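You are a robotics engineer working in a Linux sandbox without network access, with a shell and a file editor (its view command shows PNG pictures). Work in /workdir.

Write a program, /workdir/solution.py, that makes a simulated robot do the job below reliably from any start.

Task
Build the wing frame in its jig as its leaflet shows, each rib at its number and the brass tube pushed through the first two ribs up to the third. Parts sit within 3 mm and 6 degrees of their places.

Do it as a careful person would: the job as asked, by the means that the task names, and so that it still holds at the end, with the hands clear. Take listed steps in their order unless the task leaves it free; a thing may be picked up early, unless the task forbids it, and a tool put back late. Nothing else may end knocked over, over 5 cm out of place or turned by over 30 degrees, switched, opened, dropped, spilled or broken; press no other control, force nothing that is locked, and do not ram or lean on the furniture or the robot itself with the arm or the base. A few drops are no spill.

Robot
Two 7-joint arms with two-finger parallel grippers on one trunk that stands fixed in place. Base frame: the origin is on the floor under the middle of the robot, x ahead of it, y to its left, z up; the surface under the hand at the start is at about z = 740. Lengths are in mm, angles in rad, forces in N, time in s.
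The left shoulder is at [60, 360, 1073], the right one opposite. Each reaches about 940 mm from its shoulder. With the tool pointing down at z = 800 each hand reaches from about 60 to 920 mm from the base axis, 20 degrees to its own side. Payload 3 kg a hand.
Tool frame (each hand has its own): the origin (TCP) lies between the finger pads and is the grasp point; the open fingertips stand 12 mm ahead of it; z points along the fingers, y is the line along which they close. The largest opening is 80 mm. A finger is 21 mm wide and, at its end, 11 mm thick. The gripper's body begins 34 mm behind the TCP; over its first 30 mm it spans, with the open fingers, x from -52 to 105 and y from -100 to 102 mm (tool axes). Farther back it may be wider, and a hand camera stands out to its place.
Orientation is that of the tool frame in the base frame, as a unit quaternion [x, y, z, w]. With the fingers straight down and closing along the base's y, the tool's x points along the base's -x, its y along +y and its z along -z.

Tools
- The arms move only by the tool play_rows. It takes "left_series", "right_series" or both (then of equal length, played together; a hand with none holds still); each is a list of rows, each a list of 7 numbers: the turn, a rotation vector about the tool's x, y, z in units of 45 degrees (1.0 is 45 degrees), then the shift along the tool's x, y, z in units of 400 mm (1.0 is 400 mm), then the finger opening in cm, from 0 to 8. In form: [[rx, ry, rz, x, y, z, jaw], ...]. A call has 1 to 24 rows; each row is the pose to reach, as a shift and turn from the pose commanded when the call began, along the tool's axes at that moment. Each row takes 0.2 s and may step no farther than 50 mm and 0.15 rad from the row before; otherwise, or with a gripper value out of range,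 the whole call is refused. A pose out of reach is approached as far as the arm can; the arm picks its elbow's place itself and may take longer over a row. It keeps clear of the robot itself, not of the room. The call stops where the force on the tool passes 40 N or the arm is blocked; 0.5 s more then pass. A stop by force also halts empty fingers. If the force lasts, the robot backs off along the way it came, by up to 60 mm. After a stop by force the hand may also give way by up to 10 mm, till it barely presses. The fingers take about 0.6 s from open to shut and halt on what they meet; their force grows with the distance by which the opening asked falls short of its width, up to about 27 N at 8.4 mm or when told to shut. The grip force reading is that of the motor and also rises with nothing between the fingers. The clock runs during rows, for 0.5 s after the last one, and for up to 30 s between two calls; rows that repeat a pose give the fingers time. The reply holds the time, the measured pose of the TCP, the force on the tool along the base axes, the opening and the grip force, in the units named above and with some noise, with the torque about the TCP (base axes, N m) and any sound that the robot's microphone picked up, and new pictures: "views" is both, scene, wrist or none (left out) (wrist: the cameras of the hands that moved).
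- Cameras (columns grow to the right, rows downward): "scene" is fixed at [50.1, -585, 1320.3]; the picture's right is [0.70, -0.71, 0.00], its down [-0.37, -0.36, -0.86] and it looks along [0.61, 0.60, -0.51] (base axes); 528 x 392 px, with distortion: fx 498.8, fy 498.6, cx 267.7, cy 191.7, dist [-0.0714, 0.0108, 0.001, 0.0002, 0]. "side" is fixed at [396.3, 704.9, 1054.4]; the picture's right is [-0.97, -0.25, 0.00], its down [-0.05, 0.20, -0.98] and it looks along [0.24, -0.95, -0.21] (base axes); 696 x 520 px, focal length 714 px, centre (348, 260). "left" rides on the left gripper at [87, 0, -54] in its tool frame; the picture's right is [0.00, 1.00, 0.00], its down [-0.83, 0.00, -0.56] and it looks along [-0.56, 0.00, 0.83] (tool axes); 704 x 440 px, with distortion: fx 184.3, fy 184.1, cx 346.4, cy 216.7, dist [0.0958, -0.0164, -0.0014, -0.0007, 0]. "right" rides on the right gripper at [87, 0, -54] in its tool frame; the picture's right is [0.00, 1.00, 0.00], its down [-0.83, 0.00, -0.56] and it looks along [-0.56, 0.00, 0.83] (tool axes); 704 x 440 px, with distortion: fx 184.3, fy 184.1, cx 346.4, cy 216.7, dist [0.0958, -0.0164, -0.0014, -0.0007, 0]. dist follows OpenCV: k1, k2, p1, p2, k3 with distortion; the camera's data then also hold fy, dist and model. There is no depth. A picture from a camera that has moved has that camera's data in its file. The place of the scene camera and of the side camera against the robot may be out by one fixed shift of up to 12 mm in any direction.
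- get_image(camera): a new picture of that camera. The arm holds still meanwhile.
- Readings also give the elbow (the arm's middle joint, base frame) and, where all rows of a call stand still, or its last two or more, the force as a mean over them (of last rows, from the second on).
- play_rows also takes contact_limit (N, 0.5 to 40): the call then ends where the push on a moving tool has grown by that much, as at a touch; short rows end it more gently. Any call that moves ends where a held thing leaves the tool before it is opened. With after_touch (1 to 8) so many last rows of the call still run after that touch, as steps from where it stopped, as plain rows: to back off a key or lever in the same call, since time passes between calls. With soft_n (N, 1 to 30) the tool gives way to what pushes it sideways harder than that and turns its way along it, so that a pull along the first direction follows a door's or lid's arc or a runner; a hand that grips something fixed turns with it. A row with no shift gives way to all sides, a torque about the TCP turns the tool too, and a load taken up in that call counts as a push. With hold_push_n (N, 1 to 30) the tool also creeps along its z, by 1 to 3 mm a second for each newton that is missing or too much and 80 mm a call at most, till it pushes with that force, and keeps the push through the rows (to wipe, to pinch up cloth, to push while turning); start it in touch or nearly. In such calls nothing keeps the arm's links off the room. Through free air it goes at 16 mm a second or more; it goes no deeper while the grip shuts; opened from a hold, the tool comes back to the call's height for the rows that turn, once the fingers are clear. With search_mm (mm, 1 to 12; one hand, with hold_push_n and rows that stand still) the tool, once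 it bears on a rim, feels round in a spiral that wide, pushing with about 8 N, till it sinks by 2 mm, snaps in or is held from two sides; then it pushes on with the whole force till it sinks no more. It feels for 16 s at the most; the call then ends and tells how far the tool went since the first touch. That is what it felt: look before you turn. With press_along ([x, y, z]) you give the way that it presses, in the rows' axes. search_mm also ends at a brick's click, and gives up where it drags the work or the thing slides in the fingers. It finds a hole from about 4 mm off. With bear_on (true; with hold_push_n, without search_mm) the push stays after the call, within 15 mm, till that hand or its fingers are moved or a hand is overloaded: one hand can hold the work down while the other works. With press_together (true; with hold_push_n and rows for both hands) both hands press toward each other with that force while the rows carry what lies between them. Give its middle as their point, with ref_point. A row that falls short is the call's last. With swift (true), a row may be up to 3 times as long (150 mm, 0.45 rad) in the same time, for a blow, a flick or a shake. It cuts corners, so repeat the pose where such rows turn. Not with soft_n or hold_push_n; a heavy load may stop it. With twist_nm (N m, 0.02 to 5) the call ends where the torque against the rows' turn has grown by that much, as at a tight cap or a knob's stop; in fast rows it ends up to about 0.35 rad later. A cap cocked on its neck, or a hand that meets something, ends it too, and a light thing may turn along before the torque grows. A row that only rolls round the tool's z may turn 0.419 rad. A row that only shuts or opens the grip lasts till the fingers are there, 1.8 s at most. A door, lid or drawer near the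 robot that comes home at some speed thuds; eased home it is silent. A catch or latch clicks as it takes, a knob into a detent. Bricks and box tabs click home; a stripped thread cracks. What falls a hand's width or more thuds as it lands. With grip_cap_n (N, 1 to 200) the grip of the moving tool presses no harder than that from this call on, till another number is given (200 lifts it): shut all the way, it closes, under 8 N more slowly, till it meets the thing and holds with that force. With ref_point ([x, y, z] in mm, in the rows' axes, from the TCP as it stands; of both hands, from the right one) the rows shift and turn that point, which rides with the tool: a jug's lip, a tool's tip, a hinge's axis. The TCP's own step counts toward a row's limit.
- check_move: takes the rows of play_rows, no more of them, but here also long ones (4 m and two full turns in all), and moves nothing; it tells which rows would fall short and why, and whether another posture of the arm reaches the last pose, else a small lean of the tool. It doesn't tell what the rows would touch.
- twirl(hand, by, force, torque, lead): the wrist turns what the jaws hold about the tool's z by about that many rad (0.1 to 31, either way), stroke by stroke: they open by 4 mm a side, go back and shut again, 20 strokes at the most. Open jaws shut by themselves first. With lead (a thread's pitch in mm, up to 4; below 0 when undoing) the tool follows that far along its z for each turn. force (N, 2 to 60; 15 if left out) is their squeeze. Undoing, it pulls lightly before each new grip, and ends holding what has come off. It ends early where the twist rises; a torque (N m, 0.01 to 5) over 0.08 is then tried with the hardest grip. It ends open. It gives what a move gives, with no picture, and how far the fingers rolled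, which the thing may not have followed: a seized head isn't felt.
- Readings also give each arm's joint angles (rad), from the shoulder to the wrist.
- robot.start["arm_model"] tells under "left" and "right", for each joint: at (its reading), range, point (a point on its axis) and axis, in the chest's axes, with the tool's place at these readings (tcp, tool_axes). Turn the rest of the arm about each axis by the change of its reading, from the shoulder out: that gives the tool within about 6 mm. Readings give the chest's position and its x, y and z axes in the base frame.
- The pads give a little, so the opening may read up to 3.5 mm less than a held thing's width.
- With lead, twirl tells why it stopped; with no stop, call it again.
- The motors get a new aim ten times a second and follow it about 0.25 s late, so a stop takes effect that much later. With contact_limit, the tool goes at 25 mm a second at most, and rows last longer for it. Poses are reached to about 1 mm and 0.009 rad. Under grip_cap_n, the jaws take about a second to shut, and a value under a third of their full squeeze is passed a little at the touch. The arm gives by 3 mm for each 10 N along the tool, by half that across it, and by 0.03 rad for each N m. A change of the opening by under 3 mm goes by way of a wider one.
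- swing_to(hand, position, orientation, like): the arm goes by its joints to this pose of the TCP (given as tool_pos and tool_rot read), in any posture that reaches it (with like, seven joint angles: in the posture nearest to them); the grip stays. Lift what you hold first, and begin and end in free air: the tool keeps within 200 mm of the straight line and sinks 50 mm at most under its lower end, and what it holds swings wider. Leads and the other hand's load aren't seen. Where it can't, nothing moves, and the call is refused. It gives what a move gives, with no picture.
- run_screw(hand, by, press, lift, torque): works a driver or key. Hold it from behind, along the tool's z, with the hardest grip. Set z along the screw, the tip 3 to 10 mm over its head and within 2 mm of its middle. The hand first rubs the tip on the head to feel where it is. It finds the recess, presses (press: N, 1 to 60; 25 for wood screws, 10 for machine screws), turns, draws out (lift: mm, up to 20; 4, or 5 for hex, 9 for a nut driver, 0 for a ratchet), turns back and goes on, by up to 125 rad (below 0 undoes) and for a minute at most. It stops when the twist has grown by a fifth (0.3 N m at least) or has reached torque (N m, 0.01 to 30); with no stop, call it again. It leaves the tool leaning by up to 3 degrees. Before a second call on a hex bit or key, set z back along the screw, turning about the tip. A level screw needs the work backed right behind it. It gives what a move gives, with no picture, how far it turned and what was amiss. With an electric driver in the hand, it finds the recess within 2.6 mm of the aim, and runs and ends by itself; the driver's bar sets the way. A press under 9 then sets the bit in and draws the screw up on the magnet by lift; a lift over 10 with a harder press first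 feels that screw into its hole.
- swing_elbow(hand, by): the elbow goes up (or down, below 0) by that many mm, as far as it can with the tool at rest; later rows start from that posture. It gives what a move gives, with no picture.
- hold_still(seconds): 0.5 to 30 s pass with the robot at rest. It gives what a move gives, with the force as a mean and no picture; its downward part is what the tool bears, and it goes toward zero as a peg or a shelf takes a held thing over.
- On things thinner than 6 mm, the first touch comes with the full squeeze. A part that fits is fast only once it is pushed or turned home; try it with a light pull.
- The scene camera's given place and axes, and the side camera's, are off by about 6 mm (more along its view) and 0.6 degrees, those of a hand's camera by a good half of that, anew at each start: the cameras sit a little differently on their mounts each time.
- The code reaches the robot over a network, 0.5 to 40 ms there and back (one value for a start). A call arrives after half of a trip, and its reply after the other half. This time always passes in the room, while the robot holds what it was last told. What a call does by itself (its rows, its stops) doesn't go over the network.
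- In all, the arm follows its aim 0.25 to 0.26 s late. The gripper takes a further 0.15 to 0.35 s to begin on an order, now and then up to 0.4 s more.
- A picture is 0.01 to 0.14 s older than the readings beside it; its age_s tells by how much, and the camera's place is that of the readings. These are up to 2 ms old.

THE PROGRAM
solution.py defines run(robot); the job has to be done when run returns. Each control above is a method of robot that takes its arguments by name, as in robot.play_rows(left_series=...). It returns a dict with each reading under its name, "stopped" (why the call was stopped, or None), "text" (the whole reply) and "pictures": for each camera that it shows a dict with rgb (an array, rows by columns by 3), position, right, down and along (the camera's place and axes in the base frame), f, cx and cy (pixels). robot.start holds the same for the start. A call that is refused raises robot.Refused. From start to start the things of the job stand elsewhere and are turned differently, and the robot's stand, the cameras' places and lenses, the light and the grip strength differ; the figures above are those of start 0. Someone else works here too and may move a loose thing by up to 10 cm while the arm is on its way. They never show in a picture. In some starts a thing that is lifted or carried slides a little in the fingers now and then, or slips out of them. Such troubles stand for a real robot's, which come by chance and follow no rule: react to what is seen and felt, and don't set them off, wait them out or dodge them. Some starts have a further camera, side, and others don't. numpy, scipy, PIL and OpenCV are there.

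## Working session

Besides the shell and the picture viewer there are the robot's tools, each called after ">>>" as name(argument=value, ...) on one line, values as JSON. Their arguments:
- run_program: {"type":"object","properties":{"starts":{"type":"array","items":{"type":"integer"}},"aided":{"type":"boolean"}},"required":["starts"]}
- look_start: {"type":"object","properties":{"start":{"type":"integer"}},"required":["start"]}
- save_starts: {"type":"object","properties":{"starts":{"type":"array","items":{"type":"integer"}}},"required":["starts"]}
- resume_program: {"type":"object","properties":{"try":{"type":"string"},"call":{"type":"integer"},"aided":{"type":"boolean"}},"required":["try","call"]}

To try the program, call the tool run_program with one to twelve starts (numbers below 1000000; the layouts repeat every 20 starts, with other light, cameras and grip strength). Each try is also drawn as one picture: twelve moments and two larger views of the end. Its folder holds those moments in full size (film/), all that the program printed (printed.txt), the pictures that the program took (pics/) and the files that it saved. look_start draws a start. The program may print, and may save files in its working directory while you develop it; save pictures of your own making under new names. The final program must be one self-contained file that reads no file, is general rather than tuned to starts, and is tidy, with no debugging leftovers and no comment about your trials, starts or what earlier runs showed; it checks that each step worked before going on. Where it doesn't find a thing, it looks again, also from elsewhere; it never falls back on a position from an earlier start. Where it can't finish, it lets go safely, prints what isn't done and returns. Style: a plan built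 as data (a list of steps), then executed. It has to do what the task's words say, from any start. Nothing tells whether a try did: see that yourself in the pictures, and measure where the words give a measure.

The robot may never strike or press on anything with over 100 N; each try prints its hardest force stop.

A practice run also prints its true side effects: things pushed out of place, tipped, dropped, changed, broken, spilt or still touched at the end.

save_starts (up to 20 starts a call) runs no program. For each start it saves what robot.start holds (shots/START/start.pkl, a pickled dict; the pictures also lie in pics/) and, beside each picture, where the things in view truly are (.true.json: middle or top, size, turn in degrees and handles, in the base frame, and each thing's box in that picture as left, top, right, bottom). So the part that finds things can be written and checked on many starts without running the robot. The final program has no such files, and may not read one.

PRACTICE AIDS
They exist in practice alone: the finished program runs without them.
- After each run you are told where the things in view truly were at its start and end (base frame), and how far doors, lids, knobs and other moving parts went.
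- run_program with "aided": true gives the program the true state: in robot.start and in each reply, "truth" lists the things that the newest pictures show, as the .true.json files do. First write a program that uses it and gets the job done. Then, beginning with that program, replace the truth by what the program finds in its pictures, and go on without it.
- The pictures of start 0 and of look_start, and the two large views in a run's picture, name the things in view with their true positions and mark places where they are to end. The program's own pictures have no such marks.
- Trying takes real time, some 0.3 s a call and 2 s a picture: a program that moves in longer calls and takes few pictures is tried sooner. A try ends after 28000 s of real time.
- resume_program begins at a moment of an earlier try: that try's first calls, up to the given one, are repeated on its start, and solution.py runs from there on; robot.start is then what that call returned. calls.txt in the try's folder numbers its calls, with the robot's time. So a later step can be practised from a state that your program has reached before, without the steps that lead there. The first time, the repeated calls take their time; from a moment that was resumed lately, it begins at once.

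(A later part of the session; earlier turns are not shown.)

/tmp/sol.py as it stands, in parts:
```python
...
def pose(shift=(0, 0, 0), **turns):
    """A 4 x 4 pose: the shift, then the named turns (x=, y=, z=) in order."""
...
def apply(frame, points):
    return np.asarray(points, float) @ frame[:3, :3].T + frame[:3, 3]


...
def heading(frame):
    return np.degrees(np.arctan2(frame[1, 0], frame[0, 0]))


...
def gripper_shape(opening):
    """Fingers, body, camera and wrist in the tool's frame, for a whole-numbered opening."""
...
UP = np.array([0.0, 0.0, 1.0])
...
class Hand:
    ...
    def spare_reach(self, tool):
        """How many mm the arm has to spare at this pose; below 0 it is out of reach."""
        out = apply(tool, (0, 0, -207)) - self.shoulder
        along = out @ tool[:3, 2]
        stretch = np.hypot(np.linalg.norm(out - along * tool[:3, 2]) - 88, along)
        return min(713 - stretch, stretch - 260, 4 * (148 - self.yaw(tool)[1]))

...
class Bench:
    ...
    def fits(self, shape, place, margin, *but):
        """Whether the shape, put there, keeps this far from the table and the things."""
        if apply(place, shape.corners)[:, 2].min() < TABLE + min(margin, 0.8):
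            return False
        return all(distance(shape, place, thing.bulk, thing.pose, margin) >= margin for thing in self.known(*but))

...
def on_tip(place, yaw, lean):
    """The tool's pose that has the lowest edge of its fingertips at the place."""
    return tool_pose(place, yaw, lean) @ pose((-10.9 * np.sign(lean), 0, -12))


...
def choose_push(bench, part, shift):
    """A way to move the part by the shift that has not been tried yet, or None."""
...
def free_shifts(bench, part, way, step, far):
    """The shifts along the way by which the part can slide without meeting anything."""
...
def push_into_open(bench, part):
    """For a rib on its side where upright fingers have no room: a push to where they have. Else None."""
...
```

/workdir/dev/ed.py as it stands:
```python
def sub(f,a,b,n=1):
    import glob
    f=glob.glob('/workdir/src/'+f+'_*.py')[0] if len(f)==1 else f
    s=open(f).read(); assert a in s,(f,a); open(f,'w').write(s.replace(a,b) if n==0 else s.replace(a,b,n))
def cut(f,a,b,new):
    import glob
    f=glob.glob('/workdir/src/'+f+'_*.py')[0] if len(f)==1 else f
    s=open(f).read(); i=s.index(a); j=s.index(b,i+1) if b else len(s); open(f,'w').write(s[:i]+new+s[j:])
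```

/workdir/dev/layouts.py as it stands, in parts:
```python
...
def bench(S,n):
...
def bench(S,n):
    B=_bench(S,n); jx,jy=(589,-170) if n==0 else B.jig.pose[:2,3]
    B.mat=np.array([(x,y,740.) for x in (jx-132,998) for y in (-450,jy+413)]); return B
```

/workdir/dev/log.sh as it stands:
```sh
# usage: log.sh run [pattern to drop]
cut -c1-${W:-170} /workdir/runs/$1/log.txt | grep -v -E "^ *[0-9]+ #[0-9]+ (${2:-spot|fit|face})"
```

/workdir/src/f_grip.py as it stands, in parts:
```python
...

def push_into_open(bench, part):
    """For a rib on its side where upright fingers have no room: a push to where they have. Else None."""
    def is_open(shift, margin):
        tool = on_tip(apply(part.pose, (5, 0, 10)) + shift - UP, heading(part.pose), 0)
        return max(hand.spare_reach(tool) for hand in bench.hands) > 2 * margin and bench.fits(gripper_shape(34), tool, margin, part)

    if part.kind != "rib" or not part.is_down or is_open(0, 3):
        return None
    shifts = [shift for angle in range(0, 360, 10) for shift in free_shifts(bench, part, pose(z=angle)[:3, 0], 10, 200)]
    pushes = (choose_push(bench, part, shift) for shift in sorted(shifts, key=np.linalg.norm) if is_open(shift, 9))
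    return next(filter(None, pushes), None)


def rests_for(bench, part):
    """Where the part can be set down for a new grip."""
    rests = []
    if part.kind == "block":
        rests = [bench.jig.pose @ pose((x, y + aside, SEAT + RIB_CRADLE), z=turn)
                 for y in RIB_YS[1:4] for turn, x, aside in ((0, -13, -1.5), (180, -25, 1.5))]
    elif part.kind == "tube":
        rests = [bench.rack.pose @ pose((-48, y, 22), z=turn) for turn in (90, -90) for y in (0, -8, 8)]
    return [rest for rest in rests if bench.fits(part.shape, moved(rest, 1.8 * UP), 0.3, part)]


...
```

```bash
cd /workdir/dev; cat > e9.py <<'E'
from ed import *
cut('f','def push_into_open','def rests_for','''def push_into_open(bench, part):
    """For a rib on its side where upright fingers have no room: a push to where they have. Else None."""
    def is_open(shift, margin):
        tools = (on_tip(apply(part.pose, (x, 0, 9)) + shift - UP, heading(part.pose), 0) for x in (-20, 5, 25, 45))
        return any(max(hand.spare_reach(tool) for hand in bench.hands) > 10 and bench.fits(gripper_shape(26), tool, margin, part)
                   for tool in tools)

    if part.kind != "rib" or not part.is_down or is_open(0, 2):
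        return None
    shifts = [shift for angle in range(0, 360, 10) for shift in free_shifts(bench, part, pose(z=angle)[:3, 0], 8, 200)]
    pushes = (choose_push(bench, part, shift) for shift in sorted(shifts, key=np.linalg.norm) if is_open(shift, 5))
    return next(filter(None, pushes), None)


''')
E
PYTHONPATH=. python e9.py; (python t78.py 049_start205:586 049_start207:594 049_start211:612 > /tmp/a.txt 2>&1 &) ; python t78.py 049_start212:719 049_start212:819 049_start203:641; sleep 1; cat /tmp/a.txt; for r in 200 202 209 214 218; do echo == $r; W=150 sh log.sh 049_start$r 'face|STATE|ribs|press |spot|fit|found|parked|drag|can_go|sightings|last look|T-held|HOLD' | awk '/DROPPED rib/{f=1} /RESULT stand rib 3/{exit} f' | grep -E "hunted|route|gripped|MEAS|SETB"; done
```

```text
049_start212:719 rib 3 share 0.85 [614.28  -4.73 742.02] [592.66 -22.59 742.02 | -90.00 -0.01 18.35] [614.  -5. 742. -16.  90.] 1s
  push None 1s
  13 #0 route rib 3 55.20 R MAKESHIFT [72.00 -11.00 5.25 | -90.00 0.00 180.00] w10.5 r0 o15 c45 None
  route True 10s
049_start212:819 rib 3 share 0.87 [599.03  -4.18 742.02] [577.78 -22.49 742.01 | -90.00 -0.01 19.54] [599.  -5. 742.  35.  90.] 1s
  push None 1s
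  23 #0 route rib 3 66.91 R MAKESHIFT [72.00 -11.70 5.25 | -90.00 0.00 180.00] w10.5 r0 o13 c57 None
  route True 7s
049_start203:641 rib 3 share 0.97 [629.45 -24.72 770.45] [605.49 -11.45 776.52 | 89.12 13.77 -7.22] [630. -25. 770. 180.  88.] 0s
  push None 0s
  52 #0 route rib 3 95.91 R MAKESHIFT [-27.12 14.11 7.56 | -90.00 0.00 -15.00] w15.1 r16 o22 c86 None
  route True 28s
049_start205:586 rib 3 share 0.89 [547.7   82.43 742.02] [521.01 73.80 742.02 | -90.00 -0.01 -3.29] [547.  83. 742.  14.  90.] 1s
  push drag:R y87 l0 by(-30 11) 1s
  12 #0 route rib 3 45.30 L MAKESHIFT [-19.70 -11.00 9.21 | 90.00 0.00 -0.00] w18.4 r0 o30 c35 None
  route True 9s
049_start207:594 rib 3 share 0.87 [561.97  38.48 742.01] [538.33 23.36 742.01 | -90.00 -0.01 11.38] [562.  38. 742. -27.  90.] 1s
  push drag:R y101 l0 by(-47 8) 1s
  25 #0 route rib 3 46.97 L MAKESHIFT [-19.70 -11.00 9.21 | 90.00 0.00 -0.00] w18.4 r0 o26 c37 None
  route True 10s
049_start211:612 rib 3 share 0.82 [564.96   0.62 742.02] [540.07 -12.33 742.02 | -90.00 -0.01 6.28] [565.   0. 742. -26.  90.] 1s
  push drag:R y96 l0 by(-45 16) 2s
  42 #0 route rib 3 44.39 L MAKESHIFT [-10.53 -11.00 10.15 | 90.00 0.00 -0.00] w20.3 r0 o32 c34 None
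  route True 12s
== 200
1406 #515 SETBACK the rib 3 was not found 
1540 #549 hunted rib 3 0.93 (558.26 98.74 757.99) [568.21 72.62 760.44 | -86.87 6.58 89.60]
1568 #549 route rib 3 70.47 R MAKESHIFT [-27.12 -13.41 7.56 | 90.00 0.00 15.00] w15.1 r0 o18 c60 None
1632 #559 route rib 3 81.32 R MAKESHIFT [-27.12 -11.81 7.56 | 90.00 0.00 15.00] w15.1 r0 o17 c71 None
1679 #586 gripped rib 3 14.20 15.11 (0.31 -0.35 -0.52) (-0.53 -0.21 -0.02)
1716 #597 MEASURED rib 3 0.63 [1.54 2.72 -3.45 | -0.06 3.13 3.97]
1745 #611 gripped rib 3 3.30 4.00 (0.16 -0.15 -1.01) (-0.05 -0.06 0.00)
1789 #625 MEASURED rib 3 0.94 [-2.05 0.48 -11.07 | 0.97 -4.10 -0.23]
1814 #639 gripped rib 3 3.00 4.00 (0.06 0.05 -1.31) (-0.08 0.19 -0.12)
1846 #653 MEASURED rib 3 0.84 [0.05 0.96 1.88 | 5.05 -0.09 -0.33]
1868 #669 gripped rib 3 3.50 4.00 (0.31 -0.36 -1.42) (0.26 0.11 -0.02)
== 202
1271 #566 SETBACK the rib 3 was not found 
1393 #603 hunted rib 3 0.87 (493.26 84.65 758.18) [475.64 63.28 753.77 | 63.94 0.10 69.71]
1453 #613 hunted rib 7 0.85 (510.16 90.00 762.74) [501.82 73.49 753.25 | 20.74 -0.00 74.41]
1476 #613 route rib 3 52.36 R MAKESHIFT [-19.70 10.20 9.21 | -90.00 0.00 0.00] w18.4 r0 o22 c42 None
1546 #623 route rib 3 47.86 R MAKESHIFT [-19.70 10.20 9.21 | -90.00 0.00 0.00] w18.4 r0 o23 c38 None
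1590 #646 gripped rib 3 17.50 18.43 (0.16 0.19 -1.08) (0.10 -0.07 0.23)
1624 #657 MEASURED rib 3 0.83 [0.35 0.12 0.03 | -2.01 1.38 0.53]
1657 #677 gripped rib 3 3.00 4.00 (0.23 -0.82 -0.94) (-0.02 0.12 0.08)
1715 #692 MEASURED rib 3 0.91 [0.12 0.85 -0.47 | 2.12 -0.04 -0.14]
1738 #700 gripped rib 3 3.40 4.00 (1.09 -0.11 -0.53) (0.34 0.09 -0.05)
== 209
1835 #661 SETBACK the rib 3 was not found 
1961 #695 hunted rib 3 0.96 (528.61 68.08 763.48) [535.75 42.89 753.41 | 0.16 0.18 105.89]
1961 #695 route rib 3 3.33 R x20 z19.5 l0 r0 o16 c3 None
1992 #705 route rib 3 3.33 R x20 z19.5 l0 r0 o16 c3 None
2000 #712 gripped rib 3 3.20 4.00 (-0.17 -0.06 -0.64) (-0.03 0.07 0.01)
== 214
1506 #616 SETBACK the rib 3 was not found 
1673 #657 hunted rib 3 0.96 (633.88 -29.02 769.90) [609.21 -41.16 775.46 | -88.04 13.03 4.56]
1697 #657 route rib 3 47.86 L MAKESHIFT [-19.70 -10.20 9.21 | 90.00 0.00 -0.00] w18.4 r0 o23 c38 None
1791 #667 route rib 3 47.86 L MAKESHIFT [-19.70 -10.20 9.21 | 90.00 0.00 -0.00] w18.4 r0 o23 c38 None
1836 #694 gripped rib 3 17.10 18.43 (0.13 -0.01 -0.95) (-0.04 0.08 0.05)
1860 #705 MEASURED rib 3 0.76 [1.26 -0.33 -0.55 | -3.73 1.61 -0.65]
1872 #710 gripped rib 3 3.60 4.00 (-0.41 -0.37 -0.82) (0.00 0.28 0.06)
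1905 #724 MEASURED rib 3 0.87 [0.42 -0.13 -0.38 | 0.26 0.82 -0.19]
1932 #749 gripped rib 3 3.20 4.00 (-0.22 0.19 -1.21) (0.37 0.52 -0.07)
== 218
2259 #845 SETBACK the rib 3 was not found 
2387 #883 hunted rib 3 0.90 (499.94 191.22 763.18) [496.80 165.22 753.13 | 0.43 0.21 83.29]
2387 #883 route rib 3 3.33 R x20 z19.5 l0 r0 o16 c3 None
2417 #893 route rib 3 5.00 R x20 z19.5 l0 r0 o12 c5 None
2441 #920 gripped rib 3 3.50 4.00 (-0.37 0.02 -1.35) (-0.15 0.21 0.08)
```

```bash
cd /workdir; ls; cat dev/build.sh; cat dev/x6.py; cat dev/final.py; diff -r src src_048 | head -300
```

```text
__pycache__
all.txt
dev
final.py
pics
runs
shots
solution.py
src
src_030
src_044
src_048
start0
cd /workdir; cat src/*.py dev/notes.py dev/hook.py > solution.py; echo "$1" >> solution.py; python -m py_compile solution.py
import random
DROP = "DROPLIST".split(","); LAST = LASTSTEP
def main(bench):
    rnd = random.Random(int(bench.jig.pose[0, 3] * 1000))
    for step in PLAN[1:LAST]:
        part = bench.things[step.arguments[0]] if step.arguments else None
        if part and part not in bench.built and (part.name in DROP or part.kind in DROP):
            try:
                if len(step.arguments) > 1: make_room(bench, bench.things[step.arguments[1]])
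                goal = bench.home(part) @ pose((96 * (part.kind == "tube"), 0, 0))
                hand = fetch(bench, part, [goal])
                up = moved(hand.aim, max(0, 835 - hand.aim[2, 3]) * UP); over = goal @ inverse(hand.hold); over[2, 3] = 835
                tools = hand.path(hand.aim, up) + hand.path(up, over); k = 1 + int((len(tools) - 1) * rnd.random() ** 1.5)
                hand.play(tools[:k]); hand.load = None; part.forget(); part.tumbled = True
                hand.set_jaw(hand.gap + 4); note("DROPPED", part.name, part.last_pose)
            except Exception as e:
                note("SETBACK", e, traceback.format_exc()); stand_clear(bench)
        ok = carry_out(bench, step); note("RESULT", step.words, ok); print("RESULT", step.words, ok)
        if not ok and part.kind != "strip": break
    stand_clear(bench)
TRIES = 4
import glob,re,ast
t=''.join(open(f).read() for f in sorted(glob.glob('/workdir/src/*.py')))
t=re.sub(r'(?m)^\s*note\(.*\)\n','',t)
t=re.sub(r'(?m)^\s*dump\(.*\)\n','',t)
ast.parse(t); assert 'note(' not in t
open('/workdir/final.py','w').write(t); print(t.count('\n'),'lines; longest',max(map(len,t.split('\n'))))
diff -r src/b_models.py src_048/b_models.py
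33d32
< ON_SIDE = (3.0, 0.02, 3.0, 0.02, 2.0, 0.02)
68,72d66
< 
<     @property
<     def is_down(self):
<         """Whether it is the tube or a rib, and lies flat on the table."""
<         return self.kind in ("tube", "rib") and self.middle[2] < TABLE + self.shape.high[1] + 2.5
diff -r src/e_bench.py src_048/e_bench.py
141c141
<         """Fits a loose part. The tube may have slipped lengthwise; what is down on the table must lie level."""
---
>         """Fits a loose part. The tube may have slipped lengthwise, and may lie aslant unless it is down on the table."""
145,148c145,146
<         if part.is_down:
<             roll, spread = (90 * np.sign(part.pose[2, 1]), ON_SIDE) if part.kind == "rib" else (0, LYING)
<             flat = pose((*part.pose[:2, 3], TABLE + part.shape.high[1]), z=heading(part.pose), x=roll)
<             share = self.best_fit(views, part, [flat], spread, (4, 2))
---
>         if part.kind == "tube" and part.pose[2, 3] < TABLE + 6.5:
>             share = self.best_fit(views, part, [pose((*part.pose[:2, 3], TABLE + 4), z=heading(part.pose))], LYING, (4, 2))
279d276
<                 self.fit_loose(near + views, part, [part.pose])
diff -r src/f_grip.py src_048/f_grip.py
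211,212c211,212
<     def top_at(x, y, z=0):
<         above = apply(part.pose, (x, y, z)) + 100 * UP
---
>     def top_at(x, y):
>         above = apply(part.pose, (x, y, 0)) + 100 * UP
227,229d226
<     elif part.kind == "rib":
<         for x, hand, yaw in itertools.product((25, 40, 10), bench.hands, (*across, *along)):
<             yield Push(hand, on_tip(top_at(x, 0, 9), yaw, 0), shift, 0, True)
265c262
<     elif part.kind == "tube" and (part.is_down or part.tumbled):
---
>     elif part.kind == "tube" and part.pose[2, 3] < TABLE + 6:
269,282d265
< 
< 
< def push_into_open(bench, part):
<     """For a rib on its side where upright fingers have no room: a push to where they have. Else None."""
<     def is_open(shift, margin):
<         tools = (on_tip(apply(part.pose, (x, 0, 9)) + shift - UP, heading(part.pose), 0) for x in (-20, 5, 25, 45))
<         return any(max(hand.spare_reach(tool) for hand in bench.hands) > 10 and bench.fits(gripper_shape(26), tool, margin, part)
<                    for tool in tools)
< 
<     if part.kind != "rib" or not part.is_down or is_open(0, 2):
<         return None
<     shifts = [shift for angle in range(0, 360, 10) for shift in free_shifts(bench, part, pose(z=angle)[:3, 0], 8, 200)]
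<     pushes = (choose_push(bench, part, shift) for shift in sorted(shifts, key=np.linalg.norm) if is_open(shift, 5))
<     return next(filter(None, pushes), None)
diff -r src/g_steps.py src_048/g_steps.py
197,198d196
<     if push := push_into_open(bench, part):
<         shove(bench, part, push)
```

```bash
cd /workdir; cat dev/hook.py dev/notes.py; cat src/h_plan.py; sh dev/build.sh "$(sed 's/DROPLIST/rib 2,rib 3/;s/LASTSTEP/8/' dev/x6.py)"; ls runs | tail -12
```

```text
import pickle, traceback
SEEN = {}; BENCH = []
ALIAS = {"wing jig": "jig", "brass joiner tube": "tube", **{o + " rib": f"rib {k + 1}" for k, o in enumerate("first second third fourth fifth sixth seventh".split())}}
def watch(truth):
    truth = truth["things"] if isinstance(truth, dict) else truth
    B = BENCH[0]
    for t in truth:
        if "centre" not in t: continue
        name = ALIAS.get(t["name"], t["name"].replace("balsa ", "")); c = np.array(t["centre"], float)
        mid = lambda th: apply(th.pose, (th.shape.low + th.shape.high) / 2)
        if name == "spruce spar":
            if B.things["lower spar"].pose is None or B.things["upper spar"].pose is None: continue
            name = min(("lower spar", "upper spar"), key=lambda n: np.linalg.norm(mid(B.things[n]) - c))
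        th = B.things.get(name); old = SEEN.get(name); new = np.r_[c, t.get("yaw", 0), t.get("tilt", 0)]
        held = any(h.load is th for h in B.hands) and th is not None
        if held: note("T-held", name, (c - mid(th)) @ th.pose[:3, :3], new[3:])
        elif old is not None and (np.linalg.norm(old[:3] - c) > 2.5 or abs(old[4] - new[4]) > 2): note("T-moved", name, old, new)
        else:
            if old is not None: continue
        SEEN[name] = new
class Spy:
    def __init__(self, robot): self.r = robot; self.start = robot.start; self.Refused = robot.Refused
    def __getattr__(self, name):
        f = getattr(self.r, name)
        def g(**k):
            CALLS[0] += 1
            rep = f(**k)
            if rep.get("stopped") and "as much as was asked" not in rep["stopped"]: note("stopped", rep["stopped"])
            if "sound" in rep["text"].lower() or "heard" in rep["text"].lower(): note("SOUND", [l for l in rep["text"].split("\n") if "sound" in l.lower() or "heard" in l.lower()])
            if rep.get("truth") and name == "get_image":
                try: watch(rep["truth"])
                except Exception as e: note("watch failed", e)
            return rep
        return g
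def save(bench, tag):
    st = dict(poses={n: t.pose for n, t in bench.things.items()}, built=[t.name for t in bench.built], places=list(bench.built.values()), calls=CALLS[0], mat=bench.mat,
              hands=[dict(aim=h.aim, tool=h.tool, gap=h.gap, jaw=h.jaw, mount_error=h.mount_error, hold=h.hold, origin=h.origin, load=h.load and h.load.name) for h in bench.hands])
    pickle.dump(st, open("state_%d.pkl" % CALLS[0], "wb")); note("STATE", tag)
def restore(robot, path):
    st = pickle.load(open(path, "rb")); spy = Spy(robot)
    spy.start = {f'{s}_{k}': v for s in ('left', 'right') for k, v in dict(tool_pos=[0, 0, 0], tool_rot=[0, 1, 0, 0], finger_gap=80, ft_force=[0, 0, 0], **{"joint angles": [0, 0, 0, 2.3, 0, 0.9, 0]}).items()}
    bench = Bench(spy); CALLS[0] = st["calls"]; bench.calibrated = True
    bench.mat = st.get("mat", box((500, 998), (-450, st["poses"]["jig"][1, 3] + 413), (740,)))
    for n, p in st["poses"].items(): bench.things[n].pose = p
    bench.built = dict(zip([bench.things[n] for n in st["built"]], st.get("places") or [bench.things[n].home for n in st["built"]]))
    for h, d in zip(bench.hands, st["hands"]):
        h.__dict__.update(d); h.load = d["load"] and bench.things[d["load"]]
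    return bench
_seat = seat
def seat(bench, hand):
    save(bench, "seat " + hand.load.name); return _seat(bench, hand)
_carry_out = carry_out
def carry_out(bench, step):
    if step.action is lay and bench.things[step.arguments[0]] in bench.built: return True
    if bench.calibrated: save(bench, step.words)
    return _carry_out(bench, step)
RESUME = None; main = None
def run(robot):
    bench = restore(robot, RESUME) if RESUME else Bench(Spy(robot))
    BENCH.append(bench)
    if main:
        try:
            if not RESUME: bench.survey()
            main(bench)
        except Exception: note(traceback.format_exc())
        return
    undone = list(itertools.dropwhile(lambda step: carry_out(bench, step), PLAN))
    stand_clear(bench)
    note("UNDONE", [s.words for s in undone]); print("UNDONE", len(undone))


import warnings; warnings.filterwarnings("ignore", "Gimbal")
import time as _time
_T0 = _time.time()
def _fmt(a):
    if isinstance(a, np.ndarray) and a.shape == (4, 4):
        return "[%.2f %.2f %.2f | %.2f %.2f %.2f]" % (*a[:3, 3], *Rotation.from_matrix(a[:3, :3]).as_euler("ZYX", degrees=True)[::-1])
    if isinstance(a, (np.ndarray, list, tuple)):
        return "(" + " ".join(_fmt(b) for b in a) + ")"
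    if isinstance(a, (float, np.floating)):
        return "%.2f" % a
    return str(a)
LOG = open("log.txt", "w")
QUIET = set()
def note(*a):
    if str(a[0]) not in QUIET:
        print("%4.0f #%d" % (_time.time() - _T0, CALLS[0]), *map(_fmt, a), file=LOG, flush=True)
CALLS = [0]
def describe(g, source):
    e = Rotation.from_matrix((inverse(g.hold) @ DOWN)[:3, :3]).as_euler('ZYX', degrees=True); r = 0 if source is None else np.degrees(np.linalg.norm(untwist(inverse(source) @ g.tool @ g.hold)[3:]))
    if g.makeshift or abs(e[2]) > 1: return '%s MAKESHIFT %s w%.1f r%.0f o%.0f c%.0f' % (g.hand.side[0].upper(), _fmt(inverse(g.hold) @ DOWN), g.width, r, g.opening, g.cost)
    return '%s%s x%.0f z%.1f l%.0f r%.0f o%.0f c%.0f%s' % (g.hand.side[0].upper(), 'f' if abs(e[0]) > 90 else '', *inverse(g.hold)[[0, 2], 3], -e[1], r, g.opening, g.cost, '' if g.rest is None else ' REST')
def describe_push(p):
    e = Rotation.from_matrix((p.start @ DOWN)[:3, :3]).as_euler('ZYX', degrees=True)
    return '%s:%s y%.0f l%.0f by(%.0f %.0f)' % ('drag' if p.on_top else 'rake', p.hand.side[0].upper(), e[0], -e[1], *p.shift[:2])
QUIET.add("fit?")
def dump(bench, part, views, near, rough):
    import pickle
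    if not os.path.exists("log.txt") or os.getcwd().endswith("/dev"): return
    vs = lambda l: [dict({k: v for k, v in w.__dict__.items() if k not in ("hand", "classes", "rgb")}, rgb=w.rgb.astype(np.uint8), side=w.hand.side) for w in l]
    pickle.dump(dict(part=part.name, last=part.last_pose, rough=rough, views=vs(views), near=vs(near), truth=SEEN.get(part.name), mat=bench.mat,
                     poses={n: t.pose for n, t in bench.things.items()}, built=[t.name for t in bench.built], tumbled=[t.name for t in bench.things.values() if t.tumbled],
                     hands=[dict(aim=h.aim, tool=h.tool, gap=h.gap, jaw=h.jaw, mount_error=h.mount_error, hold=None, origin=None, load=None) for h in bench.hands]), open("hunt_%d.pkl" % CALLS[0], "wb"))
import os


# ---------------------------------------------------------------- the plan

def look_around(bench):
    if not bench.calibrated:
        bench.survey()


def lay(bench, name, aside=None):
    """Lays a part in its place in the jig, after pulling the strip aside that would be in its way."""
    part = bench.things[name]
    if aside:
        make_room(bench, bench.things[aside])
    hand = fetch(bench, part, [bench.home(part), landing(bench, part)])
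    seat(bench, hand)
    confirm(bench, hand, part, part.home)


def feed(bench, name):
    """Feeds the tube into ribs 1 and 2 as far as the fingers can take it, unless it is in them already."""
    tube, hand = bench.things[name], None
    if tube.pose is None or np.any(np.abs(inverse(bench.home(tube)) @ tube.pose)[:3, 3] > (AT_SECOND_RIB + 3, 6, 9)):
        hand = fetch(bench, tube, [bench.home(tube) @ pose((out, 0, 0)) for out in (AT_SECOND_RIB - 2, AT_FIRST_RIB + 8)])
        thread(bench, hand)
    place = tube.home @ pose((stands_out(bench, tube), 0, 0))
    tube.pose = bench.jig.pose @ place
    confirm(bench, hand, tube, place)


def drive_home(bench, name):
    tube = bench.things[name]
    confirm(bench, push_home(bench, tube), tube, tube.home)


def inspect(bench):
    """Looks over the finished frame from three sides."""
    views = []
    for y in (130, 20, -90):
        views += bench.look_from(bench.hands[0], [bench.jig.pose @ pose((0, y, 0)) @ camera_pose(*view) for view in JIG_VIEWS[1:4]])
    bench.fit(views, bench.jig, NUDGED)
    amiss = [part.name for part in bench.built if not is_at(bench, views, part, part.home)]
    if amiss:
        raise Setback("not in place: " + ", ".join(amiss))


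@dataclass(frozen=True)
class Step:
    words: str
    action: object
    arguments: tuple = ()


PLAN = [
    Step("find the jig and the parts", look_around),
    Step("set the tip block on its pins", lay, ("tip block",)),
    Step("lay the lower spar", lay, ("lower spar",)),
    Step("lay the leading edge", lay, ("leading edge",)),
    Step("lay the trailing edge", lay, ("trailing edge", "upper spar")),
    *(Step(f"stand rib {number} at its number", lay, (f"rib {number}",)) for number in range(1, 8)),
    Step("lay the upper spar", lay, ("upper spar",)),
    Step("feed the tube through ribs 1 and 2", feed, ("tube",)),
    Step("push the tube up to rib 3", drive_home, ("tube",)),
    Step("check the whole frame", inspect),
]
TRIES = 6


def empty_hands(bench):
    """Puts whatever the hands still hold back where it came from, or on the mat."""
    for hand in bench.hands:
        if hand.load:
            hand.set_jaw(0)
            if hand.gap > 1:
                lower(bench, hand, free_spot(bench, hand) if hand.origin is None else hand.origin)
                let_go(hand)
            hand.load = None


def carry_out(bench, step):
    """Tries the step, and again after a fresh look at everything; tells whether it worked."""
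    for attempt in range(TRIES):
        try:
            if attempt:
                stand_clear(bench)
                bench.survey()
            note("STEP", step.words, attempt)
            step.action(bench, *step.arguments)
            return True
        except Exception as trouble:
            note("SETBACK", trouble, "" if isinstance(trouble, Setback) else traceback.format_exc())
            print(f"{step.words}: {trouble}")
    return False


def stand_clear(bench):
    """Lets go and takes both hands away from the work."""
    for action in (empty_hands, *(functools.partial(Bench.park, hand=hand) for hand in bench.hands)):
        try:
            action(bench)
        except Exception as trouble:
            print(f"standing clear: {trouble}")


def run(robot):
    bench = Bench(robot)
    undone = list(itertools.dropwhile(lambda step: carry_out(bench, step), PLAN))
    stand_clear(bench)
    print("Not done: " + "; ".join(step.words for step in undone) if undone else "The wing frame is built.")
048_start138
048_start139
049_start200
049_start202
049_start203
049_start205
049_start207
049_start209
049_start211
049_start212
049_start214
049_start218
```

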